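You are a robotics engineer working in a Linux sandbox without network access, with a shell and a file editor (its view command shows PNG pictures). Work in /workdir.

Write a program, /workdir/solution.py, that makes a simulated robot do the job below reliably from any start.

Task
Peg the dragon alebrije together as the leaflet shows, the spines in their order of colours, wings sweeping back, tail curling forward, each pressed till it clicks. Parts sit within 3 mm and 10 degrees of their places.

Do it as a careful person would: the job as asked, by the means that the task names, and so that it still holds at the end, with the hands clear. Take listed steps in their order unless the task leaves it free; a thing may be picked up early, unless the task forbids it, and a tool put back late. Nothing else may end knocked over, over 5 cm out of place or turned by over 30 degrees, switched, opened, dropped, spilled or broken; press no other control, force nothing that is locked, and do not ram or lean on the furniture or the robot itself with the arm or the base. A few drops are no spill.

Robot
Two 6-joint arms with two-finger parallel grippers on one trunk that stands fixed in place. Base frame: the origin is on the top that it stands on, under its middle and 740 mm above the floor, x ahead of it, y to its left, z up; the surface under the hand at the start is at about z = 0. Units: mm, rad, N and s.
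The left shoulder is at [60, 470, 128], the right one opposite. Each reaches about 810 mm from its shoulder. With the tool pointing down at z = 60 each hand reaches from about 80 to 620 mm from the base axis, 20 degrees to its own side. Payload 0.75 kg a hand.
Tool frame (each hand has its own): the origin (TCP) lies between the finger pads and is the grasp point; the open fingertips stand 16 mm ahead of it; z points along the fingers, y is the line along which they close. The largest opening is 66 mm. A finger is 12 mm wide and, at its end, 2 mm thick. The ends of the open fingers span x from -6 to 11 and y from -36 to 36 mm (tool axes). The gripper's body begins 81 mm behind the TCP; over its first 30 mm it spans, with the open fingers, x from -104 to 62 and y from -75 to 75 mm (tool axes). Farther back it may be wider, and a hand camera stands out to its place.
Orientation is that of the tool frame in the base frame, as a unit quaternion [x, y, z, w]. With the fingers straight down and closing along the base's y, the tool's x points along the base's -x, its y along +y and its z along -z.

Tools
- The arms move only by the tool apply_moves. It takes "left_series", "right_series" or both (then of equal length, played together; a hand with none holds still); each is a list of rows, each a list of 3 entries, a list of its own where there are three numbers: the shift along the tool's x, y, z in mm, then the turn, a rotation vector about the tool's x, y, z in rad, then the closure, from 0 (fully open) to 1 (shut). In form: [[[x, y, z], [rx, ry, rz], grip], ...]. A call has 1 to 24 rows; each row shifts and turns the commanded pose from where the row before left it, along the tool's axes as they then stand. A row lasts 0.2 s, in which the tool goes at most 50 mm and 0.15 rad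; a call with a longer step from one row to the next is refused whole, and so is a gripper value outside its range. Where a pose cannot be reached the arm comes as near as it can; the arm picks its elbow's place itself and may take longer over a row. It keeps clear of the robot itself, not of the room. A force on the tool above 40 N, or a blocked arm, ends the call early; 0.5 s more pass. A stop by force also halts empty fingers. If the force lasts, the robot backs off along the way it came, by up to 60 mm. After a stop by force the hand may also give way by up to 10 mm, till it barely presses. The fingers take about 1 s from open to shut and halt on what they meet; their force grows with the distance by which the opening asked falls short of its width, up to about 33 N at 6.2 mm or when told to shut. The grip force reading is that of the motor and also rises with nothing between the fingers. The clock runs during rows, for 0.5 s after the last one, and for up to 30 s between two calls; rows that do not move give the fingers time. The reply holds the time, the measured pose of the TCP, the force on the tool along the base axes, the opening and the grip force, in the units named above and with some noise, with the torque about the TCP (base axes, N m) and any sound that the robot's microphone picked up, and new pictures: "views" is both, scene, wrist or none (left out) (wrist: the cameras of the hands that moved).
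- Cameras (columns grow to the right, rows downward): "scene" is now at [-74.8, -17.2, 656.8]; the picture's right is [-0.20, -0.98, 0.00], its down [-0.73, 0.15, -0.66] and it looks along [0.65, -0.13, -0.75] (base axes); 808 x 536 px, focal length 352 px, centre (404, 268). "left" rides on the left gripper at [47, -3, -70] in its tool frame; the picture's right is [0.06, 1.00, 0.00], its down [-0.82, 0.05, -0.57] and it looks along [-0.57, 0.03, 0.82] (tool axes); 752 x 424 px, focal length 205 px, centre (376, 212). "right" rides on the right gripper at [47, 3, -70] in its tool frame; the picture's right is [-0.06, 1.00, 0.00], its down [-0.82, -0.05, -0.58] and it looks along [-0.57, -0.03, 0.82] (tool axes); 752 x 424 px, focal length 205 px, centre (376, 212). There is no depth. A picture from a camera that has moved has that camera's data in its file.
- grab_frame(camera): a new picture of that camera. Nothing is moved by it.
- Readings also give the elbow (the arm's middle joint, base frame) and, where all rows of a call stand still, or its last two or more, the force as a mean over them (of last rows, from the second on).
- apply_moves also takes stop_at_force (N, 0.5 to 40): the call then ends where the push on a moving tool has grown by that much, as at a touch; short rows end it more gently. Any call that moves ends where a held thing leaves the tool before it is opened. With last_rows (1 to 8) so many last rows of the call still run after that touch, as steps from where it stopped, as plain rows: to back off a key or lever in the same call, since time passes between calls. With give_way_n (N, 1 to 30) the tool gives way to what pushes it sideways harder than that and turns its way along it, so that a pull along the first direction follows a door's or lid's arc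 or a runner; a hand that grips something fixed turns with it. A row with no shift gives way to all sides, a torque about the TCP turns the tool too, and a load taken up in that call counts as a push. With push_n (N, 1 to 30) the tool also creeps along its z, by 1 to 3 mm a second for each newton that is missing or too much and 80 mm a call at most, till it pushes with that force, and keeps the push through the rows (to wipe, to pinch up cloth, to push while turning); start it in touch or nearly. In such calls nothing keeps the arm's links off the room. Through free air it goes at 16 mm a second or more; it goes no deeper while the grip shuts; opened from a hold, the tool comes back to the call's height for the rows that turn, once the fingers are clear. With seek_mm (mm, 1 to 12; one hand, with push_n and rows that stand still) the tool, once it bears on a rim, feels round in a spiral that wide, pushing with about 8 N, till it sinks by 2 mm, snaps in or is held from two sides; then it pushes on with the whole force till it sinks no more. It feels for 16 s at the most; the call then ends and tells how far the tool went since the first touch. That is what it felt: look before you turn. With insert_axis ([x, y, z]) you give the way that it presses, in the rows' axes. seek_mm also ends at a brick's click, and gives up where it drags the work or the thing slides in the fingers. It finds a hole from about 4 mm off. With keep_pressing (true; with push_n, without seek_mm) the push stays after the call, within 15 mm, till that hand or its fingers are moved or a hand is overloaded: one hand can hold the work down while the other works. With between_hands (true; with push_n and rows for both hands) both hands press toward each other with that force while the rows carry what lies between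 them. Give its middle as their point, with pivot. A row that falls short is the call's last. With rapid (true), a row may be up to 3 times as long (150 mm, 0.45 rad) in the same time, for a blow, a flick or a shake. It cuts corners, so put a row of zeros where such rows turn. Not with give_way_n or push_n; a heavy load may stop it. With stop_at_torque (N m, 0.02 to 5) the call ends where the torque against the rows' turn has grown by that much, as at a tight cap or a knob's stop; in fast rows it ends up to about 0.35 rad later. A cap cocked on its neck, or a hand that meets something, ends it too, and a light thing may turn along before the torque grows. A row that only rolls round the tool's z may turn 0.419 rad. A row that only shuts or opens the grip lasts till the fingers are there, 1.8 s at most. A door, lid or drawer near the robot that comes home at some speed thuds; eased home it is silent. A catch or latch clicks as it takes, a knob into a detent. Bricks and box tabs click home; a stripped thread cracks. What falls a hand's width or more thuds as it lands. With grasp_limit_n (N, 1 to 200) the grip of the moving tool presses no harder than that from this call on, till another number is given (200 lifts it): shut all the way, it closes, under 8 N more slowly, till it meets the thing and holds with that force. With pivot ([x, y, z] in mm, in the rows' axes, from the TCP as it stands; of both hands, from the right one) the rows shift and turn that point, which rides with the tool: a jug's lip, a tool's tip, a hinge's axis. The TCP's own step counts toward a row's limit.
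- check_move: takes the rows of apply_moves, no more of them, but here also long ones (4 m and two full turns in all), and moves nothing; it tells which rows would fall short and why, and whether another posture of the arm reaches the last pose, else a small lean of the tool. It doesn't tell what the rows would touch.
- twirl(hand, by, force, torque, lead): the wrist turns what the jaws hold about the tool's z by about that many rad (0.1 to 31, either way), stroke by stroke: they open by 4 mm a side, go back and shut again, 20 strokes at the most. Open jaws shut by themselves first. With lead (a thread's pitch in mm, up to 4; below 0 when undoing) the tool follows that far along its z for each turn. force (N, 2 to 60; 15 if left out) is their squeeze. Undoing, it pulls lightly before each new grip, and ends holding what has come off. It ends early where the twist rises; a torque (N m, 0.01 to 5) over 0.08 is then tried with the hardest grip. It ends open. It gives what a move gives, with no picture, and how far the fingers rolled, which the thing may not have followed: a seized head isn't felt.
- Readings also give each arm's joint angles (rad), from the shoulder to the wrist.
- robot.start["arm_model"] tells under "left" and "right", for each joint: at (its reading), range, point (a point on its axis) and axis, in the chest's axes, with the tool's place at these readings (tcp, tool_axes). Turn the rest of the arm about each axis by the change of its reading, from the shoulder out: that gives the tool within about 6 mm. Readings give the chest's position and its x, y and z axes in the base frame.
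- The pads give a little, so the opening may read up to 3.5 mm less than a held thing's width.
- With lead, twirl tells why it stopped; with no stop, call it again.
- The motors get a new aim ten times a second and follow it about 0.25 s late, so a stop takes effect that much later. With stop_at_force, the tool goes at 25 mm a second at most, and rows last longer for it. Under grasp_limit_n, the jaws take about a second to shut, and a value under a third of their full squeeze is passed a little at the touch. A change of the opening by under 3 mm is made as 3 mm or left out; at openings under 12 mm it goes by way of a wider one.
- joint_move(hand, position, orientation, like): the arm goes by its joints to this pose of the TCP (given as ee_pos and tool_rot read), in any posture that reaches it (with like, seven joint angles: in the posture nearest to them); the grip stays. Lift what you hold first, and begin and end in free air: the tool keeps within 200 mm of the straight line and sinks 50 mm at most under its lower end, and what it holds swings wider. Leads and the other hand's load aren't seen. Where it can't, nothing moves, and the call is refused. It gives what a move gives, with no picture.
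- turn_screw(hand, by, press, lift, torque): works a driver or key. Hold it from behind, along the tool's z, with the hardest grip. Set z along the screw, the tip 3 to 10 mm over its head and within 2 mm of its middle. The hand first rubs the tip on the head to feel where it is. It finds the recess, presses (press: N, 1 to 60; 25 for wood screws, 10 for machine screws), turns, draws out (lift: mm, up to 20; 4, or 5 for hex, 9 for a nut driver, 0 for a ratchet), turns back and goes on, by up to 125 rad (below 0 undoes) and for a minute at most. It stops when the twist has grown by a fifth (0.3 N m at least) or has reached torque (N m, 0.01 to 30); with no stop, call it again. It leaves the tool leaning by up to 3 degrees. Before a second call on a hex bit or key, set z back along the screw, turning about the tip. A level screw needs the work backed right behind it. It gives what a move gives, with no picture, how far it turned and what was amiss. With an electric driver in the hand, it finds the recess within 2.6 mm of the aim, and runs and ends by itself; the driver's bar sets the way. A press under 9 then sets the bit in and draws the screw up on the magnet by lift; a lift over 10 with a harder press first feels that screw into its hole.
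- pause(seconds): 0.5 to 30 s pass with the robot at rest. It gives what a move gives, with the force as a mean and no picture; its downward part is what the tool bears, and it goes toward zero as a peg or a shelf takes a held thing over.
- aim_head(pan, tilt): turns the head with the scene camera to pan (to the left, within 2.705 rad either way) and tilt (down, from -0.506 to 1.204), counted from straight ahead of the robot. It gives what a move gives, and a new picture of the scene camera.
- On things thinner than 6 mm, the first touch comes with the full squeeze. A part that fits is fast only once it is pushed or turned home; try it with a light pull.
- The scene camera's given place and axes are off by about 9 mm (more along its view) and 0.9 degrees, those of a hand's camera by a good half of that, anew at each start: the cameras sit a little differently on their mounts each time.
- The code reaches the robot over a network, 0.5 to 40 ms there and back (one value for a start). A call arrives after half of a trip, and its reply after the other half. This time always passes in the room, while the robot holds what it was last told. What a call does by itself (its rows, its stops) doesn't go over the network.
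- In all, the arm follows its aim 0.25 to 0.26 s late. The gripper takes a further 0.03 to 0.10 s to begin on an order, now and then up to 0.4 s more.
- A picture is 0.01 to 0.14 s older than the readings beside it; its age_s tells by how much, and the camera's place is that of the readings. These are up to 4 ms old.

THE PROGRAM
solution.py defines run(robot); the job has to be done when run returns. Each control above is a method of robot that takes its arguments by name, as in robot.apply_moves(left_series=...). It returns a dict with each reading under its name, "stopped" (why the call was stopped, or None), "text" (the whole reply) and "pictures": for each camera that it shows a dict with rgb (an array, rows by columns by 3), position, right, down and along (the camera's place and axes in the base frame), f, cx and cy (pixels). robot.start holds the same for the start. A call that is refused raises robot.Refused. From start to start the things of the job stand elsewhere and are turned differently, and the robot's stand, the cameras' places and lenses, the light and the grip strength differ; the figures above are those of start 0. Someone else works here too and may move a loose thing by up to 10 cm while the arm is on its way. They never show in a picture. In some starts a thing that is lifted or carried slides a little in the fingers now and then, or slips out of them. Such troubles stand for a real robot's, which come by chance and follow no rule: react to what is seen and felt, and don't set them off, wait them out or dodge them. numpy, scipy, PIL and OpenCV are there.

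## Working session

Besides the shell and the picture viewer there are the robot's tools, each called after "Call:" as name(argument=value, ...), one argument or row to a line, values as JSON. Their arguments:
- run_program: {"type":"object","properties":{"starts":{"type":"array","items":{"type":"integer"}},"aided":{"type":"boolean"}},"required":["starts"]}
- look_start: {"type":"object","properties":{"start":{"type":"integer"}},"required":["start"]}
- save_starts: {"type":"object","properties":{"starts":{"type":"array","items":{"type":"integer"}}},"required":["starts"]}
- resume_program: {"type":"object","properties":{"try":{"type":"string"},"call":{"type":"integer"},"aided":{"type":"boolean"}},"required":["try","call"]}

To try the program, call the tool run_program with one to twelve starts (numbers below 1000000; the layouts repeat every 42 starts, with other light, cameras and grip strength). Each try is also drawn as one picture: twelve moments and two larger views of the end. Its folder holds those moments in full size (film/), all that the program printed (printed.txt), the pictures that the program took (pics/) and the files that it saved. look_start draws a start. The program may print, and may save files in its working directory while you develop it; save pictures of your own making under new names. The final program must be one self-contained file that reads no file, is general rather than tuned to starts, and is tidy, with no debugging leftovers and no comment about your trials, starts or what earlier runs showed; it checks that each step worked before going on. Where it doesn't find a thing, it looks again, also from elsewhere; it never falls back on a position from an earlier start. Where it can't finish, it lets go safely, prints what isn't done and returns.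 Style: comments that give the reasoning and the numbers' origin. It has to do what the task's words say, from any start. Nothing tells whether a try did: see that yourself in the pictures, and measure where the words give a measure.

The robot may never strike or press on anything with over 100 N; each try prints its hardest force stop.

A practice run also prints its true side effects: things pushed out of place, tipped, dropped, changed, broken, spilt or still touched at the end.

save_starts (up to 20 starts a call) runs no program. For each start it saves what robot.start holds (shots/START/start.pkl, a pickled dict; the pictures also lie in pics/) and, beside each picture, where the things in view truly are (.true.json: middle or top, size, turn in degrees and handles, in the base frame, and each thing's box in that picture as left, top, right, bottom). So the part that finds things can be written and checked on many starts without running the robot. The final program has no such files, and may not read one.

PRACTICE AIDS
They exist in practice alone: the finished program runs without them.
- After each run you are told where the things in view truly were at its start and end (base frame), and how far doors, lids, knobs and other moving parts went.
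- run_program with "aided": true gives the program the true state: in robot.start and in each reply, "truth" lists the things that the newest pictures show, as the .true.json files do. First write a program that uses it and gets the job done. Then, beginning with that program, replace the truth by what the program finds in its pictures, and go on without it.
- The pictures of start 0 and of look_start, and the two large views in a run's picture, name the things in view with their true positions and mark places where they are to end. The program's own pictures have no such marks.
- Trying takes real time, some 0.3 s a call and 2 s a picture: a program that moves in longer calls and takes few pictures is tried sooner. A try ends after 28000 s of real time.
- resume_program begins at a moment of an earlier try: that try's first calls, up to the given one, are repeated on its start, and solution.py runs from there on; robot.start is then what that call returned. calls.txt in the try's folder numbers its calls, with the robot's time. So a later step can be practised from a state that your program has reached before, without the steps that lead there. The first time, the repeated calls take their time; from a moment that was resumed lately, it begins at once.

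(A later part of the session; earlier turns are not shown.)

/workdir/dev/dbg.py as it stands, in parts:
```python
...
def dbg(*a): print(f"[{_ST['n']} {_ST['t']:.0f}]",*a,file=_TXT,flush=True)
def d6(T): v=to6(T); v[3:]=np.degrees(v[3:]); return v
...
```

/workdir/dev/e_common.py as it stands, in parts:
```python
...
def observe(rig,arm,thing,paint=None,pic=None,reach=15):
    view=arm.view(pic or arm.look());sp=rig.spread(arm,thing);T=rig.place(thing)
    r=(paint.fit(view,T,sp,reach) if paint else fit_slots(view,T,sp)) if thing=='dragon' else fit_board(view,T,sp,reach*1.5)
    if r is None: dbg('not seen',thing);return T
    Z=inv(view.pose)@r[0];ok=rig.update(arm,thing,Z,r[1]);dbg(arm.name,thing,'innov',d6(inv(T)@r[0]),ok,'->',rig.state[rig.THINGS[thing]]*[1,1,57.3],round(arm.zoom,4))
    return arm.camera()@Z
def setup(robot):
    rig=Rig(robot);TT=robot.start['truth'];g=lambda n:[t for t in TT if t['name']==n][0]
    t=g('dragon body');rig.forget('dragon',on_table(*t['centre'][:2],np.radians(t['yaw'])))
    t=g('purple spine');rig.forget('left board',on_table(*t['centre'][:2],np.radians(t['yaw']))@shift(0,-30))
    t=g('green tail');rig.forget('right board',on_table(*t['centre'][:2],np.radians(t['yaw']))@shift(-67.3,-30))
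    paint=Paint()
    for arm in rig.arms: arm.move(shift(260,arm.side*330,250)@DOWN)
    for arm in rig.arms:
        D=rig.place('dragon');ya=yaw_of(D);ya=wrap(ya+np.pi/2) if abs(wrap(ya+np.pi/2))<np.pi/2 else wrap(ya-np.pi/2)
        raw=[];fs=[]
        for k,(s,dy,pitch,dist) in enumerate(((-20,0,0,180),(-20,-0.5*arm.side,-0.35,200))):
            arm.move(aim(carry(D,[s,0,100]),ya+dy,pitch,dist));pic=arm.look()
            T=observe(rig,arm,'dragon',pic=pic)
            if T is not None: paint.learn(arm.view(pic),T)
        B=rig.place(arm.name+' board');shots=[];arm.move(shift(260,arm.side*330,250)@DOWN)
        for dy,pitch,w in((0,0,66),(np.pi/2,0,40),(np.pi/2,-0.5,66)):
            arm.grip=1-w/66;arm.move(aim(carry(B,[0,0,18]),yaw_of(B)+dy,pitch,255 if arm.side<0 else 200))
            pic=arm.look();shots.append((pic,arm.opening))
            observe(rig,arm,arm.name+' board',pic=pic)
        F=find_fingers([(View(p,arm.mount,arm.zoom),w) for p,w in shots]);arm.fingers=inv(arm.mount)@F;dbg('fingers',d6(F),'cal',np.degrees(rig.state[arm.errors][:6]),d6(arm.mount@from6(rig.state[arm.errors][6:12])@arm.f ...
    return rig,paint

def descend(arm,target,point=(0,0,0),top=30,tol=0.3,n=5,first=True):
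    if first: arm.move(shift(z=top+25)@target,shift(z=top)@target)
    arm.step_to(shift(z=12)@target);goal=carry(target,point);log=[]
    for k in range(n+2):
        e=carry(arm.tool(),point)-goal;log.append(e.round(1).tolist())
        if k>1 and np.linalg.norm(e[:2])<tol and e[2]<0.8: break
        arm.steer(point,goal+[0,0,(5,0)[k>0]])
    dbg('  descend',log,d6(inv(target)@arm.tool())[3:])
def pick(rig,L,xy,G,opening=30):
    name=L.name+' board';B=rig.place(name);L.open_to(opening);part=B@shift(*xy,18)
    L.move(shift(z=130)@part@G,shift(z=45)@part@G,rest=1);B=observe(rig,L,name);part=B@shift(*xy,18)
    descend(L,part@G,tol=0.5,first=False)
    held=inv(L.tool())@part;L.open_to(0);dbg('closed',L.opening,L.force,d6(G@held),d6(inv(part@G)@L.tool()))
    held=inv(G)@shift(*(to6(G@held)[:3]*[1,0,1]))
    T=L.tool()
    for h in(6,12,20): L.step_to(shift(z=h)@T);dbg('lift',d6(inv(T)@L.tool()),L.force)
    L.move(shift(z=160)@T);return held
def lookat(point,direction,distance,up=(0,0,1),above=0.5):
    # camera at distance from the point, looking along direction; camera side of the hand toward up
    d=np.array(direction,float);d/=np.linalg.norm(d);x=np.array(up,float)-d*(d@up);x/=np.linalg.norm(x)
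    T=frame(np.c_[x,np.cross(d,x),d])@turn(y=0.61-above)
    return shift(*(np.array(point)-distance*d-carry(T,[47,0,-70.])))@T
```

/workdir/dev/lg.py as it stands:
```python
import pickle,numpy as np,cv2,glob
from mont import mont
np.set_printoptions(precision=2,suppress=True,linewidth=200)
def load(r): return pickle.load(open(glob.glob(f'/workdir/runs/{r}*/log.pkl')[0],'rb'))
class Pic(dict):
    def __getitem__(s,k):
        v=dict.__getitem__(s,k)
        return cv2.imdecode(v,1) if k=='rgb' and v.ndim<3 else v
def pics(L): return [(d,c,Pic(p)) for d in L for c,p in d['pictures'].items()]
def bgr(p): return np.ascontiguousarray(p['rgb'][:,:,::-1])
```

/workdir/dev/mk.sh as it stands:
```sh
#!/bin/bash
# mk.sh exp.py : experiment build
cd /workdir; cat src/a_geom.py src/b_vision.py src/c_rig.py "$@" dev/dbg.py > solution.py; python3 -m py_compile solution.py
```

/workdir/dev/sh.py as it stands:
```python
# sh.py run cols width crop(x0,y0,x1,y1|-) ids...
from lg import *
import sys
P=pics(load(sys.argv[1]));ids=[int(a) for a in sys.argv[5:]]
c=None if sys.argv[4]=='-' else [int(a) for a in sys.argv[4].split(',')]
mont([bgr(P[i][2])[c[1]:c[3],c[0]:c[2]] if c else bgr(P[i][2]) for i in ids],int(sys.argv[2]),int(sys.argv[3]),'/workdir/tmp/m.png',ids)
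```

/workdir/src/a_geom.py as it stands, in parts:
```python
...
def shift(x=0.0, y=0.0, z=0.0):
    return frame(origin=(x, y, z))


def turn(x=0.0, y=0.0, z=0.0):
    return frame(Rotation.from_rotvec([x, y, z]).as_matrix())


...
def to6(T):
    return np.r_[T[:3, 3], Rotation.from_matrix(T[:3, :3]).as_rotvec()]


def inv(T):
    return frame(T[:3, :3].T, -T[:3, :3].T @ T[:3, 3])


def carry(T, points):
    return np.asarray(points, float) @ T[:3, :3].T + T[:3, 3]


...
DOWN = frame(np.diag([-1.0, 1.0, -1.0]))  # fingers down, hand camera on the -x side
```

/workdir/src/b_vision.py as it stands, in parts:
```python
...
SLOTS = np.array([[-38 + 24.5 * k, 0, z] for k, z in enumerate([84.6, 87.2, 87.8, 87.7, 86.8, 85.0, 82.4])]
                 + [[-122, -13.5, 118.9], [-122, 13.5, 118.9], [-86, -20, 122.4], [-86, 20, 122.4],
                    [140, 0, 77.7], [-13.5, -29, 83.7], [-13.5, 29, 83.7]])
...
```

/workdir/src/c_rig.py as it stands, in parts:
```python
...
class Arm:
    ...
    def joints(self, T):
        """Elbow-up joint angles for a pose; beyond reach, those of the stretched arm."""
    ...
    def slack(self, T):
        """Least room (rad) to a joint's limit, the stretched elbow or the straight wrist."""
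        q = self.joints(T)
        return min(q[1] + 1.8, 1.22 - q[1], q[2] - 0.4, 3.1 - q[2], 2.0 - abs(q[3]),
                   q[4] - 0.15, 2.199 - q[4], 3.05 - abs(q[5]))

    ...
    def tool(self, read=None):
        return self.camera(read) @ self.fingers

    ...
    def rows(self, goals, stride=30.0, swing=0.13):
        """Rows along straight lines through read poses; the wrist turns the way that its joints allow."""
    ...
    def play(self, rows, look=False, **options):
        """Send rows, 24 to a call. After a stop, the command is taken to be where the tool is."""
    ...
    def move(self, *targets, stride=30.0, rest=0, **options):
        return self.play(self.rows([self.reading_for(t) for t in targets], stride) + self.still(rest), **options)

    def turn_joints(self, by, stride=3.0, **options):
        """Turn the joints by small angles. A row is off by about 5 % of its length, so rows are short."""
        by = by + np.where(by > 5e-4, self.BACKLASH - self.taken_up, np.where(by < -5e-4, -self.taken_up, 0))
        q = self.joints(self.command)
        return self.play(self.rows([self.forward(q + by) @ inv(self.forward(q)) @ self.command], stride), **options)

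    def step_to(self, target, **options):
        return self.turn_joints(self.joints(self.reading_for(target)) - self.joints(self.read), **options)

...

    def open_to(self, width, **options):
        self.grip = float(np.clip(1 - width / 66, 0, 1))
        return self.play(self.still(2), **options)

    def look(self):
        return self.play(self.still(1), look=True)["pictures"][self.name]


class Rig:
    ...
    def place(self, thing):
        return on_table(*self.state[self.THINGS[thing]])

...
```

Call:
run_program(
  starts=[6],
  aided=true,
)

```text
start 6: the program ran to its end; ended at 71 s after 92 calls; force stops 0; side effects: none; picture: runs/015_start6/film.png
truly, at the start (base frame, mm): dragon body middle [296.0, 48.0, 62.0], turned 103.0 degrees; red spine middle [341.0, 402.0, 28.0], turned -87.0 degrees; orange spine middle [283.0, 374.0, 31.0], turned -87.0 degrees; yellow spine middle [347.0, 302.0, 34.0], turned -87.0 degrees; green spine middle [288.0, 274.0, 35.0], turned -87.0 degrees; blue spine middle [280.0, 424.0, 34.0], turned -87.0 degrees; purple spine middle [344.0, 352.0, 31.0], turned -87.0 degrees; pink spine middle [285.0, 324.0, 28.0], turned -87.0 degrees; white horn middle [147.0, -324.0, 34.0], turned -55.0 degrees; yellow ear middle [91.0, -242.0, 39.0], turned -55.0 degrees; orange wing middle [142.0, -246.0, 56.0], turned -55.0 degrees; white horn middle [176.0, -365.0, 34.0], turned -55.0 degrees; yellow ear middle [119.0, -283.0, 39.0], turned -55.0 degrees; orange wing middle [175.0, -223.0, 56.0], turned -55.0 degrees; green tail middle [225.0, -322.0, 63.0], turned -55.0 degrees; spine drying board middle [314.0, 351.0, 9.0], turned -87.0 degrees
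truly, at the end (base frame, mm): dragon body middle [296.0, 48.0, 62.0], turned 103.0 degrees; red spine middle [341.0, 402.0, 28.0], turned -87.0 degrees; orange spine middle [283.0, 374.0, 31.0], turned -87.0 degrees; yellow spine middle [347.0, 302.0, 34.0], turned -87.0 degrees; green spine middle [288.0, 274.0, 35.0], turned -87.0 degrees; blue spine middle [280.0, 424.0, 34.0], turned -87.0 degrees; purple spine middle [344.0, 352.0, 31.0], turned -87.0 degrees; pink spine middle [285.0, 324.0, 28.0], turned -87.0 degrees; white horn middle [147.0, -324.0, 34.0], turned -55.0 degrees; yellow ear middle [91.0, -242.0, 39.0], turned -55.0 degrees; orange wing middle [142.0, -246.0, 56.0], turned -55.0 degrees; white horn middle [176.0, -365.0, 34.0], turned -55.0 degrees; yellow ear middle [119.0, -283.0, 39.0], turned -55.0 degrees; orange wing middle [175.0, -223.0, 56.0], turned -55.0 degrees; green tail middle [225.0, -322.0, 63.0], turned -55.0 degrees; leaflet middle [557.0, 66.0, 133.0], turned -97.0 degrees
```

```bash
cd /workdir; sed 's/  */ /g' runs/015_start6/dbg.txt | cut -c1-200; cd dev;  python3 sh.py 014 3 520 276,40,476,220 12 13 15 21 24 27
```

```text
[18 15] rz.002 5 [2 0 4 0 0 3 0 0 6 0 3 0 0 0 7 2]
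[34 27] rz.004 5 [4 9 2 6 0 6 0 6 8 1 2 7 0 4 2 4]
[46 36] rz.01 5 [15 4 15 8 15 3 15 6 14 10 13 4]
[46 36] rz.01 0 [ 0 0 1 0 1 -1 1 -1 0 0 1 0]
[46 36] rz.01 3 [-4 2 1 -1 -1 3 -1 1 0 -2 0 0]
[46 36] rz.01 4 [ 2 0 2 -2 -2 2 3 -2 0 1 0 0]
[56 44] rz.03 5 [32 32 29 34 27 29 28 28 35 32]
[56 44] rz.03 0 [-1 0 -1 1 1 -1 0 0 0 0]
[56 44] rz.03 3 [ 2 0 1 -4 0 2 0 -2 0 0]
[56 44] rz.03 4 [-1 0 -3 2 0 -1 0 1 0 0]
[66 52] z2 0 [ 0 0 0 -1 0 1 0 -1 0 0]
[66 52] z2 1 [ 0 0 0 0 0 -1 0 -1 0 0]
[66 52] z2 2 [ 0 7 9 9 9 10 7 11 0 13]
[66 52] z2 3 [ 0 1 -1 1 1 -2 0 1 1 -1]
[66 52] z2 4 [ 0 -9 -7 -7 -8 -8 -7 -8 -3 -10]
[66 52] z2 5 [ 0 0 0 -1 2 1 0 -1 0 0]
[76 59] z2 r1e-3 0 [0 0 0 0 0 0 0 0 0 0]
[76 59] z2 r1e-3 1 [ 0 0 1 0 -1 1 -1 1 -1 0]
[76 59] z2 r1e-3 2 [ 8 2 6 10 7 6 7 7 7 8]
[76 59] z2 r1e-3 3 [ 0 1 -1 1 0 -1 1 -1 1 0]
[76 59] z2 r1e-3 4 [ -8 -4 -5 -8 -10 -4 -9 -5 -9 -8]
[76 59] z2 r1e-3 5 [0 0 0 0 0 0 6 2 0 0]
[92 71] pitch 0 [0 0 0 0 1 0 0 0 0 0 0 0 0 0 1 0]
[92 71] pitch 1 [ 0 0 0 0 -1 0 0 0 -1 1 0 0 0 0 0 0]
[92 71] pitch 2 [ 1 -1 0 0 3 0 0 -1 0 -1 0 0 0 0 0 0]
[92 71] pitch 3 [ 0 0 0 0 -3 0 0 0 2 -1 0 0 0 0 -2 0]
[92 71] pitch 4 [ -1 0 0 0 -10 0 0 0 -1 -9 0 0 0 0 -11 0]
[92 71] pitch 5 [0 0 0 0 1 0 0 0 0 0 0 0 0 0 1 0]
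```

View /workdir/tmp/m.png

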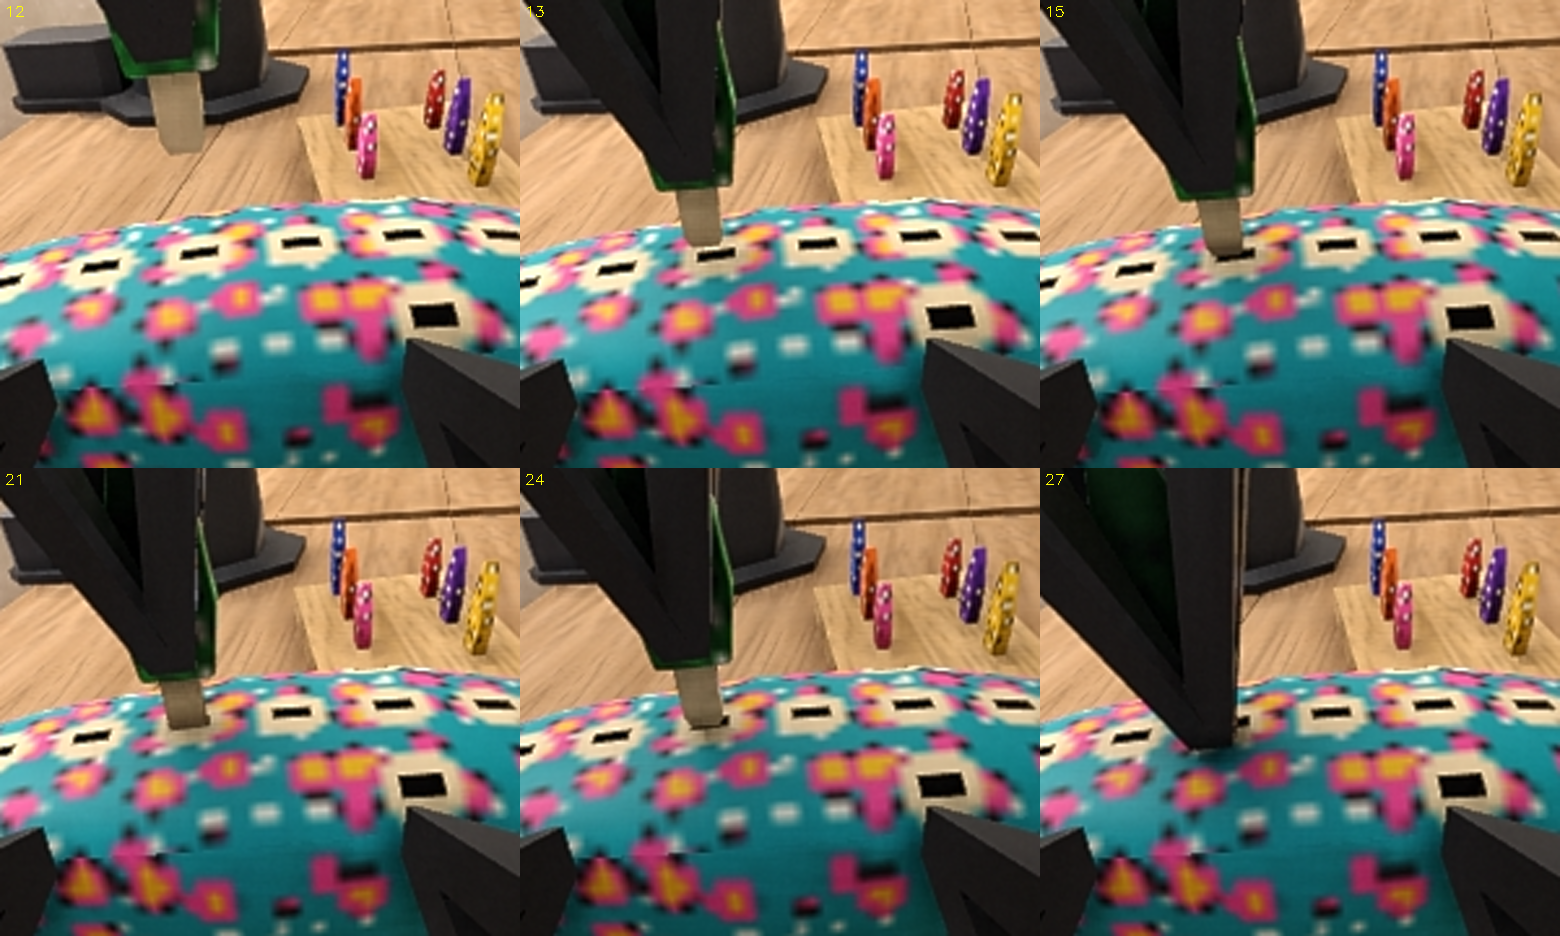

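```bash
cd /workdir
python3 - <<'E'
s=open('src/c_rig.py').read()
a=s.index('    def turn_joints(');b=s.index('    def open_to(')
s=s[:a]+'''    def slide(self, way, stride=2.0, **options):
        """Shift the command. A row is off by about 5 % of its length, so rows are short."""
        return self.play(self.rows([shift(*way) @ self.command], stride), **options)

    def steer(self, error, **options):
        """One step of a descent, by shifts alone: the robot rounds its turns to about 0.01 rad.

        Shoulder and elbow have a centimetre of backlash, so they are never asked to turn back.
        """
        q, out = self.joints(self.read), np.r_[self.read[:2, 3] - self.shoulder[:2], 0]
        radius = np.linalg.norm(out)
        out, across = out / radius, np.array([-out[1], out[0], 0]) / radius
        drop = max(-error[2], 0.0)
        per_drop, per_reach = ((self.joints(shift(*way) @ self.read) - q)[1:3] for way in ([0, 0, -1], out))
        limits = -drop * np.maximum(per_drop, 0.0003) / per_reach
        swing = error @ across / radius
        if abs(swing) > 0.0005:
            swing += self.BACKLASH[0] - self.taken_up[0] if swing > 0 else -self.taken_up[0]
        return self.slide(np.clip(error @ out, *sorted(limits)) * out + swing * radius * across - [0, 0, drop], **options)

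'''+s[b:]
open('src/c_rig.py','w').write(s)
s=open('dev/e_common.py').read()
a=s.index('def descend');b=s.index('def pick')
s=s[:a]+'''def descend(arm,target,point=(0,0,0),heights=(20,12,7,3,0)):
    goal=carry(target,point);log=[]
    r=to6(target@inv(arm.tool()))[3:];p=carry(arm.command,point)
    if np.linalg.norm(r)>0.012: arm.play(arm.rows([shift(*p)@turn(*r)@shift(*-p)@arm.command]))
    for h in heights:
        arm.steer(goal+[0,0,h]-carry(arm.tool(),point))
        log.append((carry(arm.tool(),point)-goal).round(1).tolist())
    dbg('  descend',log,d6(inv(target)@arm.tool())[3:])
'''+s[b:]
s=s.replace("descend(L,part@G,tol=0.5,first=False)","descend(L,part@G,heights=(25,12,5,0))")
s=s.replace("for h in(6,12,20): L.step_to(shift(z=h)@T);dbg('lift',d6(inv(T)@L.tool()),L.force)","L.slide([0,0,30],4);dbg('lift',d6(inv(T)@L.tool()),L.force)")
s=s.replace("(np.pi/2,-0.5,66)","(0,-0.4,66)")
open('dev/e_common.py','w').write(s)
E
cat > dev/e4.py <<'E'
def run(robot):
    rig,paint=setup(robot);L,R=rig.arms
    R.move(shift(230,-300,230)@DOWN)
    G=shift(z=22)@DOWN@shift(-2.5,0,0);flip=np.eye(4);slot=3
    held=pick(rig,L,(75,-30),G);D=rig.place('dragon');tip=carry(held,[0,0,-14])
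    S=lambda:D@shift(*SLOTS[slot])
    tgt=lambda x,y,h:S()@shift(x,y,h+14)@flip@inv(held)
    L.move(tgt(0,0,80),tgt(0,0,35),rest=1);D=observe(rig,L,'dragon',paint)
    V=lookat(carry(S(),[0,0,10]),D[:3,:3]@[0,-1,-0.45],125);dbg('R slack',R.slack(V))
    R.move(shift(0,-30,90)@V,V,rest=2)
    def rep(): return carry(inv(S()),carry(L.tool(),tip))
    for i,(x,y) in enumerate(((0,0),(0,.7),(0,-.7),(.8,0),(-.8,0),(0,1.4),(0,-1.4),(1.6,0),(-1.6,0),(-2.4,0),(-0.5,0))):
        descend(L,tgt(x,y,1),tip,(18,10,5,2,0))
        if i==0: R.look();D=observe(rig,L,'dragon',paint)
        tr=[rep().round(1).tolist()]
        for k in range(5):
            L.slide([0,0,-2]);tr.append(rep().round(1).tolist())
            if tr[-1][2]>tr[0][2]-2*(k+1)+2.5: break
        dbg('PECK',(x,y),tr,L.force)
        R.look()
        if i==10: break
        L.slide([0,0,24],4);L.move(tgt(0,0,60));L.move(tgt(0,0,32),stride=6);D=observe(rig,L,'dragon',paint)
    for k in range(16):
        r=L.slide([0,0,-2.5]);dbg('press',rep(),L.force,L.opening)
        if 'click' in r['text'] or L.force[2]>33: break
    R.look();L.slide([0,0,12]);L.open_to(25);L.move(shift(z=80)@L.tool());R.look();observe(rig,L,'dragon',paint)
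E
dev/mk.sh dev/e_common.py dev/e4.py
```

```text
(no output)
```

Call:
run_program(
  starts=[3],
  aided=true,
)

```text
start 3: the program ran to its end; ended at 281 s after 215 calls; force stops 0; side effects: none; picture: runs/016_start3/film.png
truly, at the start (base frame, mm): dragon body middle [241.0, -11.0, 62.0], turned -166.0 degrees; red spine middle [277.0, 299.0, 28.0], turned -76.0 degrees; orange spine middle [225.0, 260.0, 31.0], turned -76.0 degrees; yellow spine middle [301.0, 202.0, 34.0], turned -76.0 degrees; green spine middle [249.0, 163.0, 35.0], turned -76.0 degrees; blue spine middle [212.0, 308.0, 34.0], turned -76.0 degrees; purple spine middle [289.0, 250.0, 31.0], turned -76.0 degrees; pink spine middle [237.0, 211.0, 28.0], turned -76.0 degrees; white horn middle [209.0, -376.0, 34.0], turned -59.0 degrees; yellow ear middle [158.0, -291.0, 39.0], turned -59.0 degrees; orange wing middle [208.0, -298.0, 56.0], turned -59.0 degrees; white horn middle [235.0, -419.0, 34.0], turned -59.0 degrees; yellow ear middle [183.0, -334.0, 39.0], turned -59.0 degrees; orange wing middle [243.0, -277.0, 56.0], turned -59.0 degrees; green tail middle [287.0, -379.0, 63.0], turned -59.0 degrees; spine drying board middle [260.0, 243.0, 9.0], turned -76.0 degrees
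truly, at the end (base frame, mm): dragon body middle [238.0, -6.0, 62.0], turned -169.0 degrees; red spine middle [277.0, 304.0, 28.0], turned -78.0 degrees; orange spine middle [224.0, 267.0, 31.0], turned -78.0 degrees; yellow spine middle [298.0, 206.0, 34.0], turned -78.0 degrees; green spine middle [203.0, -13.0, 105.0], turned -169.0 degrees; blue spine middle [213.0, 316.0, 34.0], turned -78.0 degrees; purple spine middle [288.0, 255.0, 31.0], turned -78.0 degrees; pink spine middle [234.0, 218.0, 28.0], turned -78.0 degrees; white horn middle [192.0, -370.0, 34.0], turned -49.0 degrees; yellow ear middle [126.0, -295.0, 39.0], turned -47.0 degrees; orange wing middle [177.0, -293.0, 56.0], turned -49.0 degrees; white horn middle [225.0, -408.0, 34.0], turned -49.0 degrees; yellow ear middle [159.0, -332.0, 39.0], turned -48.0 degrees; orange wing middle [208.0, -266.0, 56.0], turned -49.0 degrees; green tail middle [268.0, -359.0, 63.0], turned -49.0 degrees; wing drying board middle [202.0, -328.0, 9.0], turned -49.0 degrees
```

```bash
cd /workdir; sed -n '/PIC 10/,$p' runs/016_start3/dbg.txt | sed 's/  */ /g; s/, /,/g' | grep -v -e 'PIC.*left' -e innov | cut -c1-200
```

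```text
[33 62] descend [[3.0,-4.2,29.6],[1.4,-1.8,12.2],[0.1,0.2,4.8],[-0.1,0.3,0.7]] [0.23 0.25 0.42]
[34 64] closed 6.8 [ 0.95 -1.55 6.34] [ 0.37 0.1 -0.71 0.23 -0.25 0.42] [ 0.06 -0.75 -0.45 0.43 0.11 0.43]
[35 66] lift [ 5.69 -2.08 -18.75 0.51 1.69 -0.2 ] [ 0.1 0. -6.3]
[38 72] R slack 0.09916382051816197
[39 77] REPLY stopped in row 21 (right hand): the arm was blocked (hand on something outside); the commanded pose is now the measured one ['the right wrist leant on something,up to 43 N','hardest pres
[40 80] REPLY None ['the right wrist leant on something,up to 4 N','hardest press of base,trunk or arm so far: 43 N']
[41 81] REPLY None ['hardest press of base,trunk or arm so far: 43 N']
[42 82] REPLY None ['hardest press of base,trunk or arm so far: 43 N']
[43 83] REPLY None ['hardest press of base,trunk or arm so far: 43 N']
[44 84] REPLY None ['hardest press of base,trunk or arm so far: 43 N']
[44 84] descend [[1.3,-1.6,19.6],[0.6,0.3,8.3],[1.0,-0.2,5.7],[0.4,-0.4,2.7],[-0.2,-1.5,2.1]] [-0.55 0.28 0.02]
[45 84] REPLY None ['hardest press of base,trunk or arm so far: 43 N']
[45 84] PIC 12 right
[46 85] REPLY None ['hardest press of base,trunk or arm so far: 43 N']
[47 87] REPLY None ['hardest press of base,trunk or arm so far: 43 N']
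[48 88] REPLY None ['hardest press of base,trunk or arm so far: 43 N']
[49 89] REPLY None ['hardest press of base,trunk or arm so far: 43 N']
[50 90] REPLY None ['hardest press of base,trunk or arm so far: 43 N']
[51 90] REPLY None ['hardest press of base,trunk or arm so far: 43 N']
[51 90] PECK (0,0) [[0.8,1.1,2.9],[1.1,0.8,0.1],[1.8,0.2,-1.8],[1.6,0.9,-2.2],[0.9,0.7,-4.1],[1.1,0.9,-5.8]] [ 2.8 -5.1 4.6]
[52 91] REPLY None ['hardest press of base,trunk or arm so far: 43 N']
[52 91] PIC 14 right
[53 93] REPLY None ['hardest press of base,trunk or arm so far: 43 N']
[54 94] REPLY None ['hardest press of base,trunk or arm so far: 43 N']
[55 96] REPLY None ['hardest press of base,trunk or arm so far: 43 N']
[56 96] REPLY None ['hardest press of base,trunk or arm so far: 43 N']
[57 98] REPLY None ['the right wrist leant on something,up to 4 N','hardest press of base,trunk or arm so far: 43 N']
[58 100] REPLY None ['hardest press of base,trunk or arm so far: 43 N']
[59 102] REPLY None ['hardest press of base,trunk or arm so far: 43 N']
[60 102] REPLY None ['hardest press of base,trunk or arm so far: 43 N']
[61 103] REPLY None ['hardest press of base,trunk or arm so far: 43 N']
[62 104] REPLY None ['hardest press of base,trunk or arm so far: 43 N']
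[62 104] descend [[0.7,-1.4,19.5],[-0.1,0.2,6.2],[0.0,0.1,6.1],[0.3,-1.2,4.7],[0.2,-1.2,0.2]] [ 0.3 -0.03 -0.31]
[63 105] REPLY None ['hardest press of base,trunk or arm so far: 43 N']
[64 106] REPLY None ['hardest press of base,trunk or arm so far: 43 N']
[65 107] REPLY None ['hardest press of base,trunk or arm so far: 43 N']
[65 107] PECK (0,0.7) [[0.1,1.9,1.2],[0.3,1.6,-0.9],[0.5,1.7,-0.9],[0.3,1.6,-2.2]] [0.2 1.4 4.3]
[66 108] REPLY None ['hardest press of base,trunk or arm so far: 43 N']
[66 108] PIC 16 right
[67 110] REPLY None ['hardest press of base,trunk or arm so far: 43 N']
[68 111] REPLY None ['hardest press of base,trunk or arm so far: 43 N']
[69 112] REPLY None ['hardest press of base,trunk or arm so far: 43 N']
[70 113] REPLY None ['hardest press of base,trunk or arm so far: 43 N']
[71 115] REPLY None ['hardest press of base,trunk or arm so far: 43 N']
[72 117] REPLY None ['hardest press of base,trunk or arm so far: 43 N']
[73 118] REPLY None ['hardest press of base,trunk or arm so far: 43 N']
[74 119] REPLY None ['hardest press of base,trunk or arm so far: 43 N']
[75 120] REPLY None ['hardest press of base,trunk or arm so far: 43 N']
[75 120] descend [[0.4,-0.8,14.4],[0.1,-0.3,9.1],[0.5,-0.6,6.8],[0.1,1.2,0.0],[0.1,1.3,-0.1]] [ 0.78 0.34 -0.24]
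[76 120] REPLY None ['hardest press of base,trunk or arm so far: 43 N']
[77 121] REPLY None ['hardest press of base,trunk or arm so far: 43 N']
[78 122] REPLY None ['hardest press of base,trunk or arm so far: 43 N']
[78 122] PECK (0,-0.7) [[-0.4,-2.0,0.9],[-0.4,-1.6,1.0],[-0.1,-1.0,-1.6],[-0.1,-0.8,-2.4]] [ 5.2 -16.9 3.2]
[79 123] REPLY None ['hardest press of base,trunk or arm so far: 43 N']
[79 123] PIC 18 right
[80 125] REPLY None ['hardest press of base,trunk or arm so far: 43 N']
[81 126] REPLY None ['hardest press of base,trunk or arm so far: 43 N']
[82 128] REPLY None ['hardest press of base,trunk or arm so far: 43 N']
[83 128] REPLY None ['hardest press of base,trunk or arm so far: 43 N']
[84 130] REPLY None ['hardest press of base,trunk or arm so far: 43 N']
[85 132] REPLY None ['hardest press of base,trunk or arm so far: 43 N']
[86 133] REPLY None ['hardest press of base,trunk or arm so far: 43 N']
[87 134] REPLY None ['hardest press of base,trunk or arm so far: 43 N']
[88 135] REPLY None ['hardest press of base,trunk or arm so far: 43 N']
[89 136] REPLY None ['hardest press of base,trunk or arm so far: 43 N']
[89 136] descend [[0.6,-2.0,14.7],[0.3,-1.3,9.9],[1.5,-2.6,8.5],[0.9,-0.6,-0.3],[0.8,-0.4,-1.7]] [0.6 0.08 0.31]
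[90 137] REPLY None ['hardest press of base,trunk or arm so far: 43 N']
[91 138] REPLY None ['hardest press of base,trunk or arm so far: 43 N']
[91 138] PECK (0.8,0) [[0.1,0.5,-0.7],[0.2,0.9,-0.8],[0.1,1.4,-1.4]] [ 3.2 -11.5 2.5]
[92 138] REPLY None ['hardest press of base,trunk or arm so far: 43 N']
[92 138] PIC 20 right
[93 140] REPLY None ['hardest press of base,trunk or arm so far: 43 N']
[94 141] REPLY None ['hardest press of base,trunk or arm so far: 43 N']
[95 143] REPLY None ['hardest press of base,trunk or arm so far: 43 N']
[96 144] REPLY None ['hardest press of base,trunk or arm so far: 43 N']
[97 145] REPLY None ['hardest press of base,trunk or arm so far: 43 N']
[98 146] REPLY None ['hardest press of base,trunk or arm so far: 43 N']
[99 148] REPLY None ['hardest press of base,trunk or arm so far: 43 N']
[100 149] REPLY None ['hardest press of base,trunk or arm so far: 43 N']
[101 150] REPLY None ['hardest press of base,trunk or arm so far: 43 N']
[102 151] REPLY None ['hardest press of base,trunk or arm so far: 43 N']
[102 151] descend [[-1.0,-0.7,19.1],[1.1,0.1,11.9],[0.9,0.9,4.8],[-0.4,-0.3,4.5],[-0.2,-0.9,2.7]] [-0.35 0.25 0.32]
[103 152] REPLY None ['hardest press of base,trunk or arm so far: 43 N']
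[104 153] REPLY None ['hardest press of base,trunk or arm so far: 43 N']
[105 154] REPLY None ['hardest press of base,trunk or arm so far: 43 N']
[106 155] REPLY None ['hardest press of base,trunk or arm so far: 43 N']
[107 156] REPLY None ['hardest press of base,trunk or arm so far: 43 N']
[107 156] PECK (-0.8,0) [[-0.4,0.8,3.7],[-0.4,1.0,1.9],[-0.2,0.3,-1.7],[-0.5,0.6,-2.4],[-0.5,0.6,-3.4],[-0.4,0.8,-3.5]] [ 1.5 -4.4 4. ]
[108 156] REPLY None ['hardest press of base,trunk or arm so far: 43 N']
[108 156] PIC 22 right
[109 158] REPLY None ['hardest press of base,trunk or arm so far: 43 N']
[110 159] REPLY None ['hardest press of base,trunk or arm so far: 43 N']
[111 161] REPLY None ['hardest press of base,trunk or arm so far: 43 N']
[112 162] REPLY None ['hardest press of base,trunk or arm so far: 43 N']
[113 164] REPLY None ['hardest press of base,trunk or arm so far: 43 N']
[114 166] REPLY None ['hardest press of base,trunk or arm so far: 43 N']
[115 167] REPLY None ['hardest press of base,trunk or arm so far: 43 N']
[116 168] REPLY None ['hardest press of base,trunk or arm so far: 43 N']
[117 169] REPLY None ['hardest press of base,trunk or arm so far: 43 N']
[117 169] descend [[0.9,-0.2,19.4],[0.0,-0.0,10.5],[-0.6,0.3,4.6],[-0.4,-0.0,4.3],[-0.2,-1.5,1.1]] [-0.84 0.38 0.12]
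[118 170] REPLY None ['hardest press of base,trunk or arm so far: 43 N']
[119 171] REPLY None ['hardest press of base,trunk or arm so far: 43 N']
[120 172] REPLY None ['hardest press of base,trunk or arm so far: 43 N']
[120 172] PECK (0,1.4) [[0.5,2.9,2.1],[0.5,2.4,-0.1],[0.6,2.3,-0.9],[0.5,2.1,-0.9]] [-0.3 -1.5 8. ]
[121 173] REPLY None ['hardest press of base,trunk or arm so far: 43 N']
[121 173] PIC 24 right
[122 174] REPLY None ['hardest press of base,trunk or arm so far: 43 N']
[123 175] REPLY None ['hardest press of base,trunk or arm so far: 43 N']
[124 177] REPLY None ['hardest press of base,trunk or arm so far: 43 N']
[125 178] REPLY None ['hardest press of base,trunk or arm so far: 43 N']
[126 181] REPLY None ['hardest press of base,trunk or arm so far: 43 N']
[127 182] REPLY None ['hardest press of base,trunk or arm so far: 43 N']
[128 183] REPLY None ['hardest press of base,trunk or arm so far: 43 N']
[129 184] REPLY None ['hardest press of base,trunk or arm so far: 43 N']
[130 185] REPLY None ['hardest press of base,trunk or arm so far: 43 N']
[130 185] descend [[0.4,-0.6,12.4],[0.3,-1.0,11.3],[0.5,-0.9,7.3],[0.3,-0.5,1.3],[-0.2,0.3,-2.1]] [ 0.2 0.31 -0.13]
[131 186] REPLY None ['hardest press of base,trunk or arm so far: 43 N']
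[132 187] REPLY None ['hardest press of base,trunk or arm so far: 43 N']
[133 188] REPLY None ['hardest press of base,trunk or arm so far: 43 N']
[133 188] PECK (0,-1.4) [[0.2,-1.8,-1.1],[-0.1,-1.2,-0.9],[-0.0,-0.6,-3.0],[-0.0,-0.5,-4.0]] [ 3.4 -9.9 3.1]
[134 188] REPLY None ['hardest press of base,trunk or arm so far: 43 N']
[134 188] PIC 26 right
[135 190] REPLY None ['hardest press of base,trunk or arm so far: 43 N']
[136 191] REPLY None ['hardest press of base,trunk or arm so far: 43 N']
[137 193] REPLY None ['hardest press of base,trunk or arm so far: 43 N']
[138 193] REPLY None ['hardest press of base,trunk or arm so far: 43 N']
[139 195] REPLY None ['hardest press of base,trunk or arm so far: 43 N']
[140 197] REPLY None ['hardest press of base,trunk or arm so far: 43 N']
[141 198] REPLY None ['hardest press of base,trunk or arm so far: 43 N']
[142 200] REPLY None ['hardest press of base,trunk or arm so far: 43 N']
[143 200] REPLY None ['hardest press of base,trunk or arm so far: 43 N']
[144 201] REPLY None ['hardest press of base,trunk or arm so far: 43 N']
[144 201] descend [[2.0,-1.6,17.6],[0.7,-3.2,13.1],[-0.4,-2.7,4.0],[-0.6,-2.2,1.5],[0.4,-2.0,-0.1]] [0.11 0.02 0.36]
[145 202] REPLY None ['hardest press of base,trunk or arm so far: 43 N']
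[146 203] REPLY None ['hardest press of base,trunk or arm so far: 43 N']
[147 204] REPLY None ['hardest press of base,trunk or arm so far: 43 N']
[148 205] REPLY None ['hardest press of base,trunk or arm so far: 43 N']
[149 206] REPLY None ['hardest press of base,trunk or arm so far: 43 N']
[149 206] PECK (1.6,0) [[1.6,2.0,0.9],[1.0,1.3,-1.7],[1.2,1.3,-2.6],[1.0,1.5,-3.7],[0.7,1.2,-5.6],[0.7,1.2,-7.1]] [ 2.5 -8.9 2.2]
[150 207] REPLY None ['hardest press of base,trunk or arm so far: 43 N']
[150 207] PIC 28 right
[151 209] REPLY None ['hardest press of base,trunk or arm so far: 43 N']
[152 210] REPLY None ['hardest press of base,trunk or arm so far: 43 N']
[153 211] REPLY None ['hardest press of base,trunk or arm so far: 43 N']
[154 212] REPLY None ['hardest press of base,trunk or arm so far: 43 N']
[155 213] REPLY None ['hardest press of base,trunk or arm so far: 43 N']
[156 215] REPLY None ['hardest press of base,trunk or arm so far: 43 N']
[157 216] REPLY None ['hardest press of base,trunk or arm so far: 43 N']
[158 217] REPLY None ['hardest press of base,trunk or arm so far: 43 N']
[159 219] REPLY None ['hardest press of base,trunk or arm so far: 43 N']
[160 220] REPLY None ['hardest press of base,trunk or arm so far: 43 N']
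[160 220] descend [[-1.7,-1.0,16.1],[-0.0,1.2,8.4],[0.1,0.9,8.5],[1.1,-2.9,8.1],[1.1,-2.6,-0.0]] [-0.46 0.19 0.15]
[161 221] REPLY None ['hardest press of base,trunk or arm so far: 43 N']
[162 222] REPLY None ['hardest press of base,trunk or arm so far: 43 N']
[163 223] REPLY None ['hardest press of base,trunk or arm so far: 43 N']
[163 223] PECK (-1.6,0) [[-2.2,2.8,1.0],[-2.0,1.9,-1.0],[-1.8,1.3,-1.4],[-1.8,1.1,-1.7]] [ 0.1 -0.7 5.8]
[164 224] REPLY None ['hardest press of base,trunk or arm so far: 43 N']
[164 224] PIC 30 right
[165 226] REPLY None ['hardest press of base,trunk or arm so far: 43 N']
[166 227] REPLY None ['hardest press of base,trunk or arm so far: 43 N']
[167 228] REPLY None ['hardest press of base,trunk or arm so far: 43 N']
[168 229] REPLY None ['hardest press of base,trunk or arm so far: 43 N']
[169 232] REPLY None ['hardest press of base,trunk or arm so far: 43 N']
[170 233] REPLY None ['hardest press of base,trunk or arm so far: 43 N']
[171 234] REPLY None ['hardest press of base,trunk or arm so far: 43 N']
[172 236] REPLY None ['hardest press of base,trunk or arm so far: 43 N']
[173 236] REPLY None ['hardest press of base,trunk or arm so far: 43 N']
[173 236] descend [[-1.4,0.6,14.5],[0.8,0.2,13.1],[0.9,-0.4,6.3],[0.6,0.3,1.9],[0.9,-0.7,1.0]] [-0.38 0.26 0.2 ]
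[174 237] REPLY None ['hardest press of base,trunk or arm so far: 43 N']
[175 238] REPLY None ['hardest press of base,trunk or arm so far: 43 N']
[176 239] REPLY None ['hardest press of base,trunk or arm so far: 43 N']
[177 240] REPLY None ['hardest press of base,trunk or arm so far: 43 N']
[177 240] PECK (-2.4,0) [[-3.1,0.9,2.0],[-3.0,0.3,-0.5],[-3.1,0.5,-1.5],[-3.0,0.6,-1.5],[-3.1,0.7,-1.6]] [ 3.1 -6.8 13.9]
[178 241] REPLY None ['hardest press of base,trunk or arm so far: 43 N']
[178 241] PIC 32 right
[179 243] REPLY None ['hardest press of base,trunk or arm so far: 43 N']
[180 244] REPLY None ['hardest press of base,trunk or arm so far: 43 N']
[181 245] REPLY None ['hardest press of base,trunk or arm so far: 43 N']
[182 246] REPLY None ['hardest press of base,trunk or arm so far: 43 N']
[183 249] REPLY None ['hardest press of base,trunk or arm so far: 43 N']
[184 250] REPLY None ['hardest press of base,trunk or arm so far: 43 N']
[185 252] REPLY None ['hardest press of base,trunk or arm so far: 43 N']
[186 253] REPLY None ['hardest press of base,trunk or arm so far: 43 N']
[187 254] REPLY None ['hardest press of base,trunk or arm so far: 43 N']
[187 254] descend [[-0.3,0.0,16.2],[1.2,0.5,10.4],[0.8,-1.0,8.2],[0.8,-1.4,2.7],[0.5,-1.1,-0.1]] [-0.5 0.32 0.31]
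[188 255] REPLY None ['hardest press of base,trunk or arm so far: 43 N']
[189 256] REPLY None ['hardest press of base,trunk or arm so far: 43 N']
[190 257] REPLY None ['hardest press of base,trunk or arm so far: 43 N']
[191 258] REPLY None ['hardest press of base,trunk or arm so far: 43 N']
[192 259] REPLY None ['hardest press of base,trunk or arm so far: 43 N']
[192 259] PECK (-0.5,0) [[-0.8,1.2,0.9],[-0.2,0.8,-2.1],[-0.1,0.3,-3.8],[0.4,0.4,-5.8],[0.2,0.6,-6.8],[0.2,0.2,-8.9]] [ 1.2 -3.7 4.8]
[193 260] REPLY None ['hardest press of base,trunk or arm so far: 43 N']
[193 260] PIC 34 right
[194 260] REPLY None ['hardest press of base,trunk or arm so far: 43 N']
[194 260] press [ 0.52 0.25 -11.66] [ 1.3 -3.4 3.6] 6.8
[195 261] REPLY None ['hardest press of base,trunk or arm so far: 43 N']
[195 261] press [ 0.28 0.89 -12.85] [ 1. -2. 4.1] 6.8
[196 262] REPLY None ['hardest press of base,trunk or arm so far: 43 N']
[196 262] press [ 0.28 0.89 -13.15] [ 0.3 -1.5 9.6] 6.8
[197 263] REPLY None ['hardest press of base,trunk or arm so far: 43 N']
[197 263] press [ 0.24 1.55 -13.37] [ 1.5 -5.4 13.4] 6.8
[198 264] REPLY None ['hardest press of base,trunk or arm so far: 43 N']
[198 264] press [ 0.34 1.6 -13.51] [ 1. -3.7 15.1] 6.8
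[199 265] REPLY None ['heard: snap','hardest press of base,trunk or arm so far: 43 N']
[199 265] press [ 0.2 3.08 -14.42] [ 0.9 1.3 15.5] 6.8
[200 266] REPLY None ['hardest press of base,trunk or arm so far: 43 N']
[200 266] press [ 0.28 3.32 -14.52] [ 0.9 -3.6 18.7] 7.0
[201 267] REPLY None ['hardest press of base,trunk or arm so far: 43 N']
[201 267] press [ 0.3 3.39 -14.54] [ 0.7 -2.6 21.5] 7.0
[202 268] REPLY None ['hardest press of base,trunk or arm so far: 43 N']
[202 268] press [ 0.26 3.55 -14.65] [ 1.1 -1.6 22.5] 7.0
[203 269] REPLY None ['hardest press of base,trunk or arm so far: 43 N']
[203 269] press [ 0.26 3.52 -14.67] [ 1. -0.7 26.4] 7.0
[204 270] REPLY None ['hardest press of base,trunk or arm so far: 43 N']
[204 270] press [ 0.2 3.62 -14.76] [ 0.9 0.4 28.2] 7.0
[205 271] REPLY None ['hardest press of base,trunk or arm so far: 43 N']
[205 271] press [ 0.3 3.66 -14.91] [-0.4 1.5 30.1] 7.0
[206 272] REPLY None ['hardest press of base,trunk or arm so far: 43 N']
[206 272] press [ 0.12 3.57 -15.9 ] [ 0.6 2.7 31. ] 7.0
[207 273] REPLY None ['hardest press of base,trunk or arm so far: 43 N']
[207 273] press [ 0.15 3.64 -17.22] [-1.1 3.5 31.2] 7.0
[208 274] REPLY None ['hardest press of base,trunk or arm so far: 43 N']
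[208 274] press [ -0.22 3.63 -18.89] [-1.9 7.4 32.4] 7.0
[209 274] REPLY None ['hardest press of base,trunk or arm so far: 43 N']
[209 274] press [ -0.07 4.26 -19.43] [-2.4 9.2 34.4] 7.0
[210 275] REPLY None ['hardest press of base,trunk or arm so far: 43 N']
[210 275] PIC 35 right
[211 277] REPLY None ['hardest press of base,trunk or arm so far: 43 N']
[212 278] REPLY None ['hardest press of base,trunk or arm so far: 43 N']
[213 280] REPLY None ['hardest press of base,trunk or arm so far: 43 N']
[214 280] REPLY None ['hardest press of base,trunk or arm so far: 43 N']
[214 280] PIC 36 right
[215 281] REPLY None ['hardest press of base,trunk or arm so far: 43 N']
```

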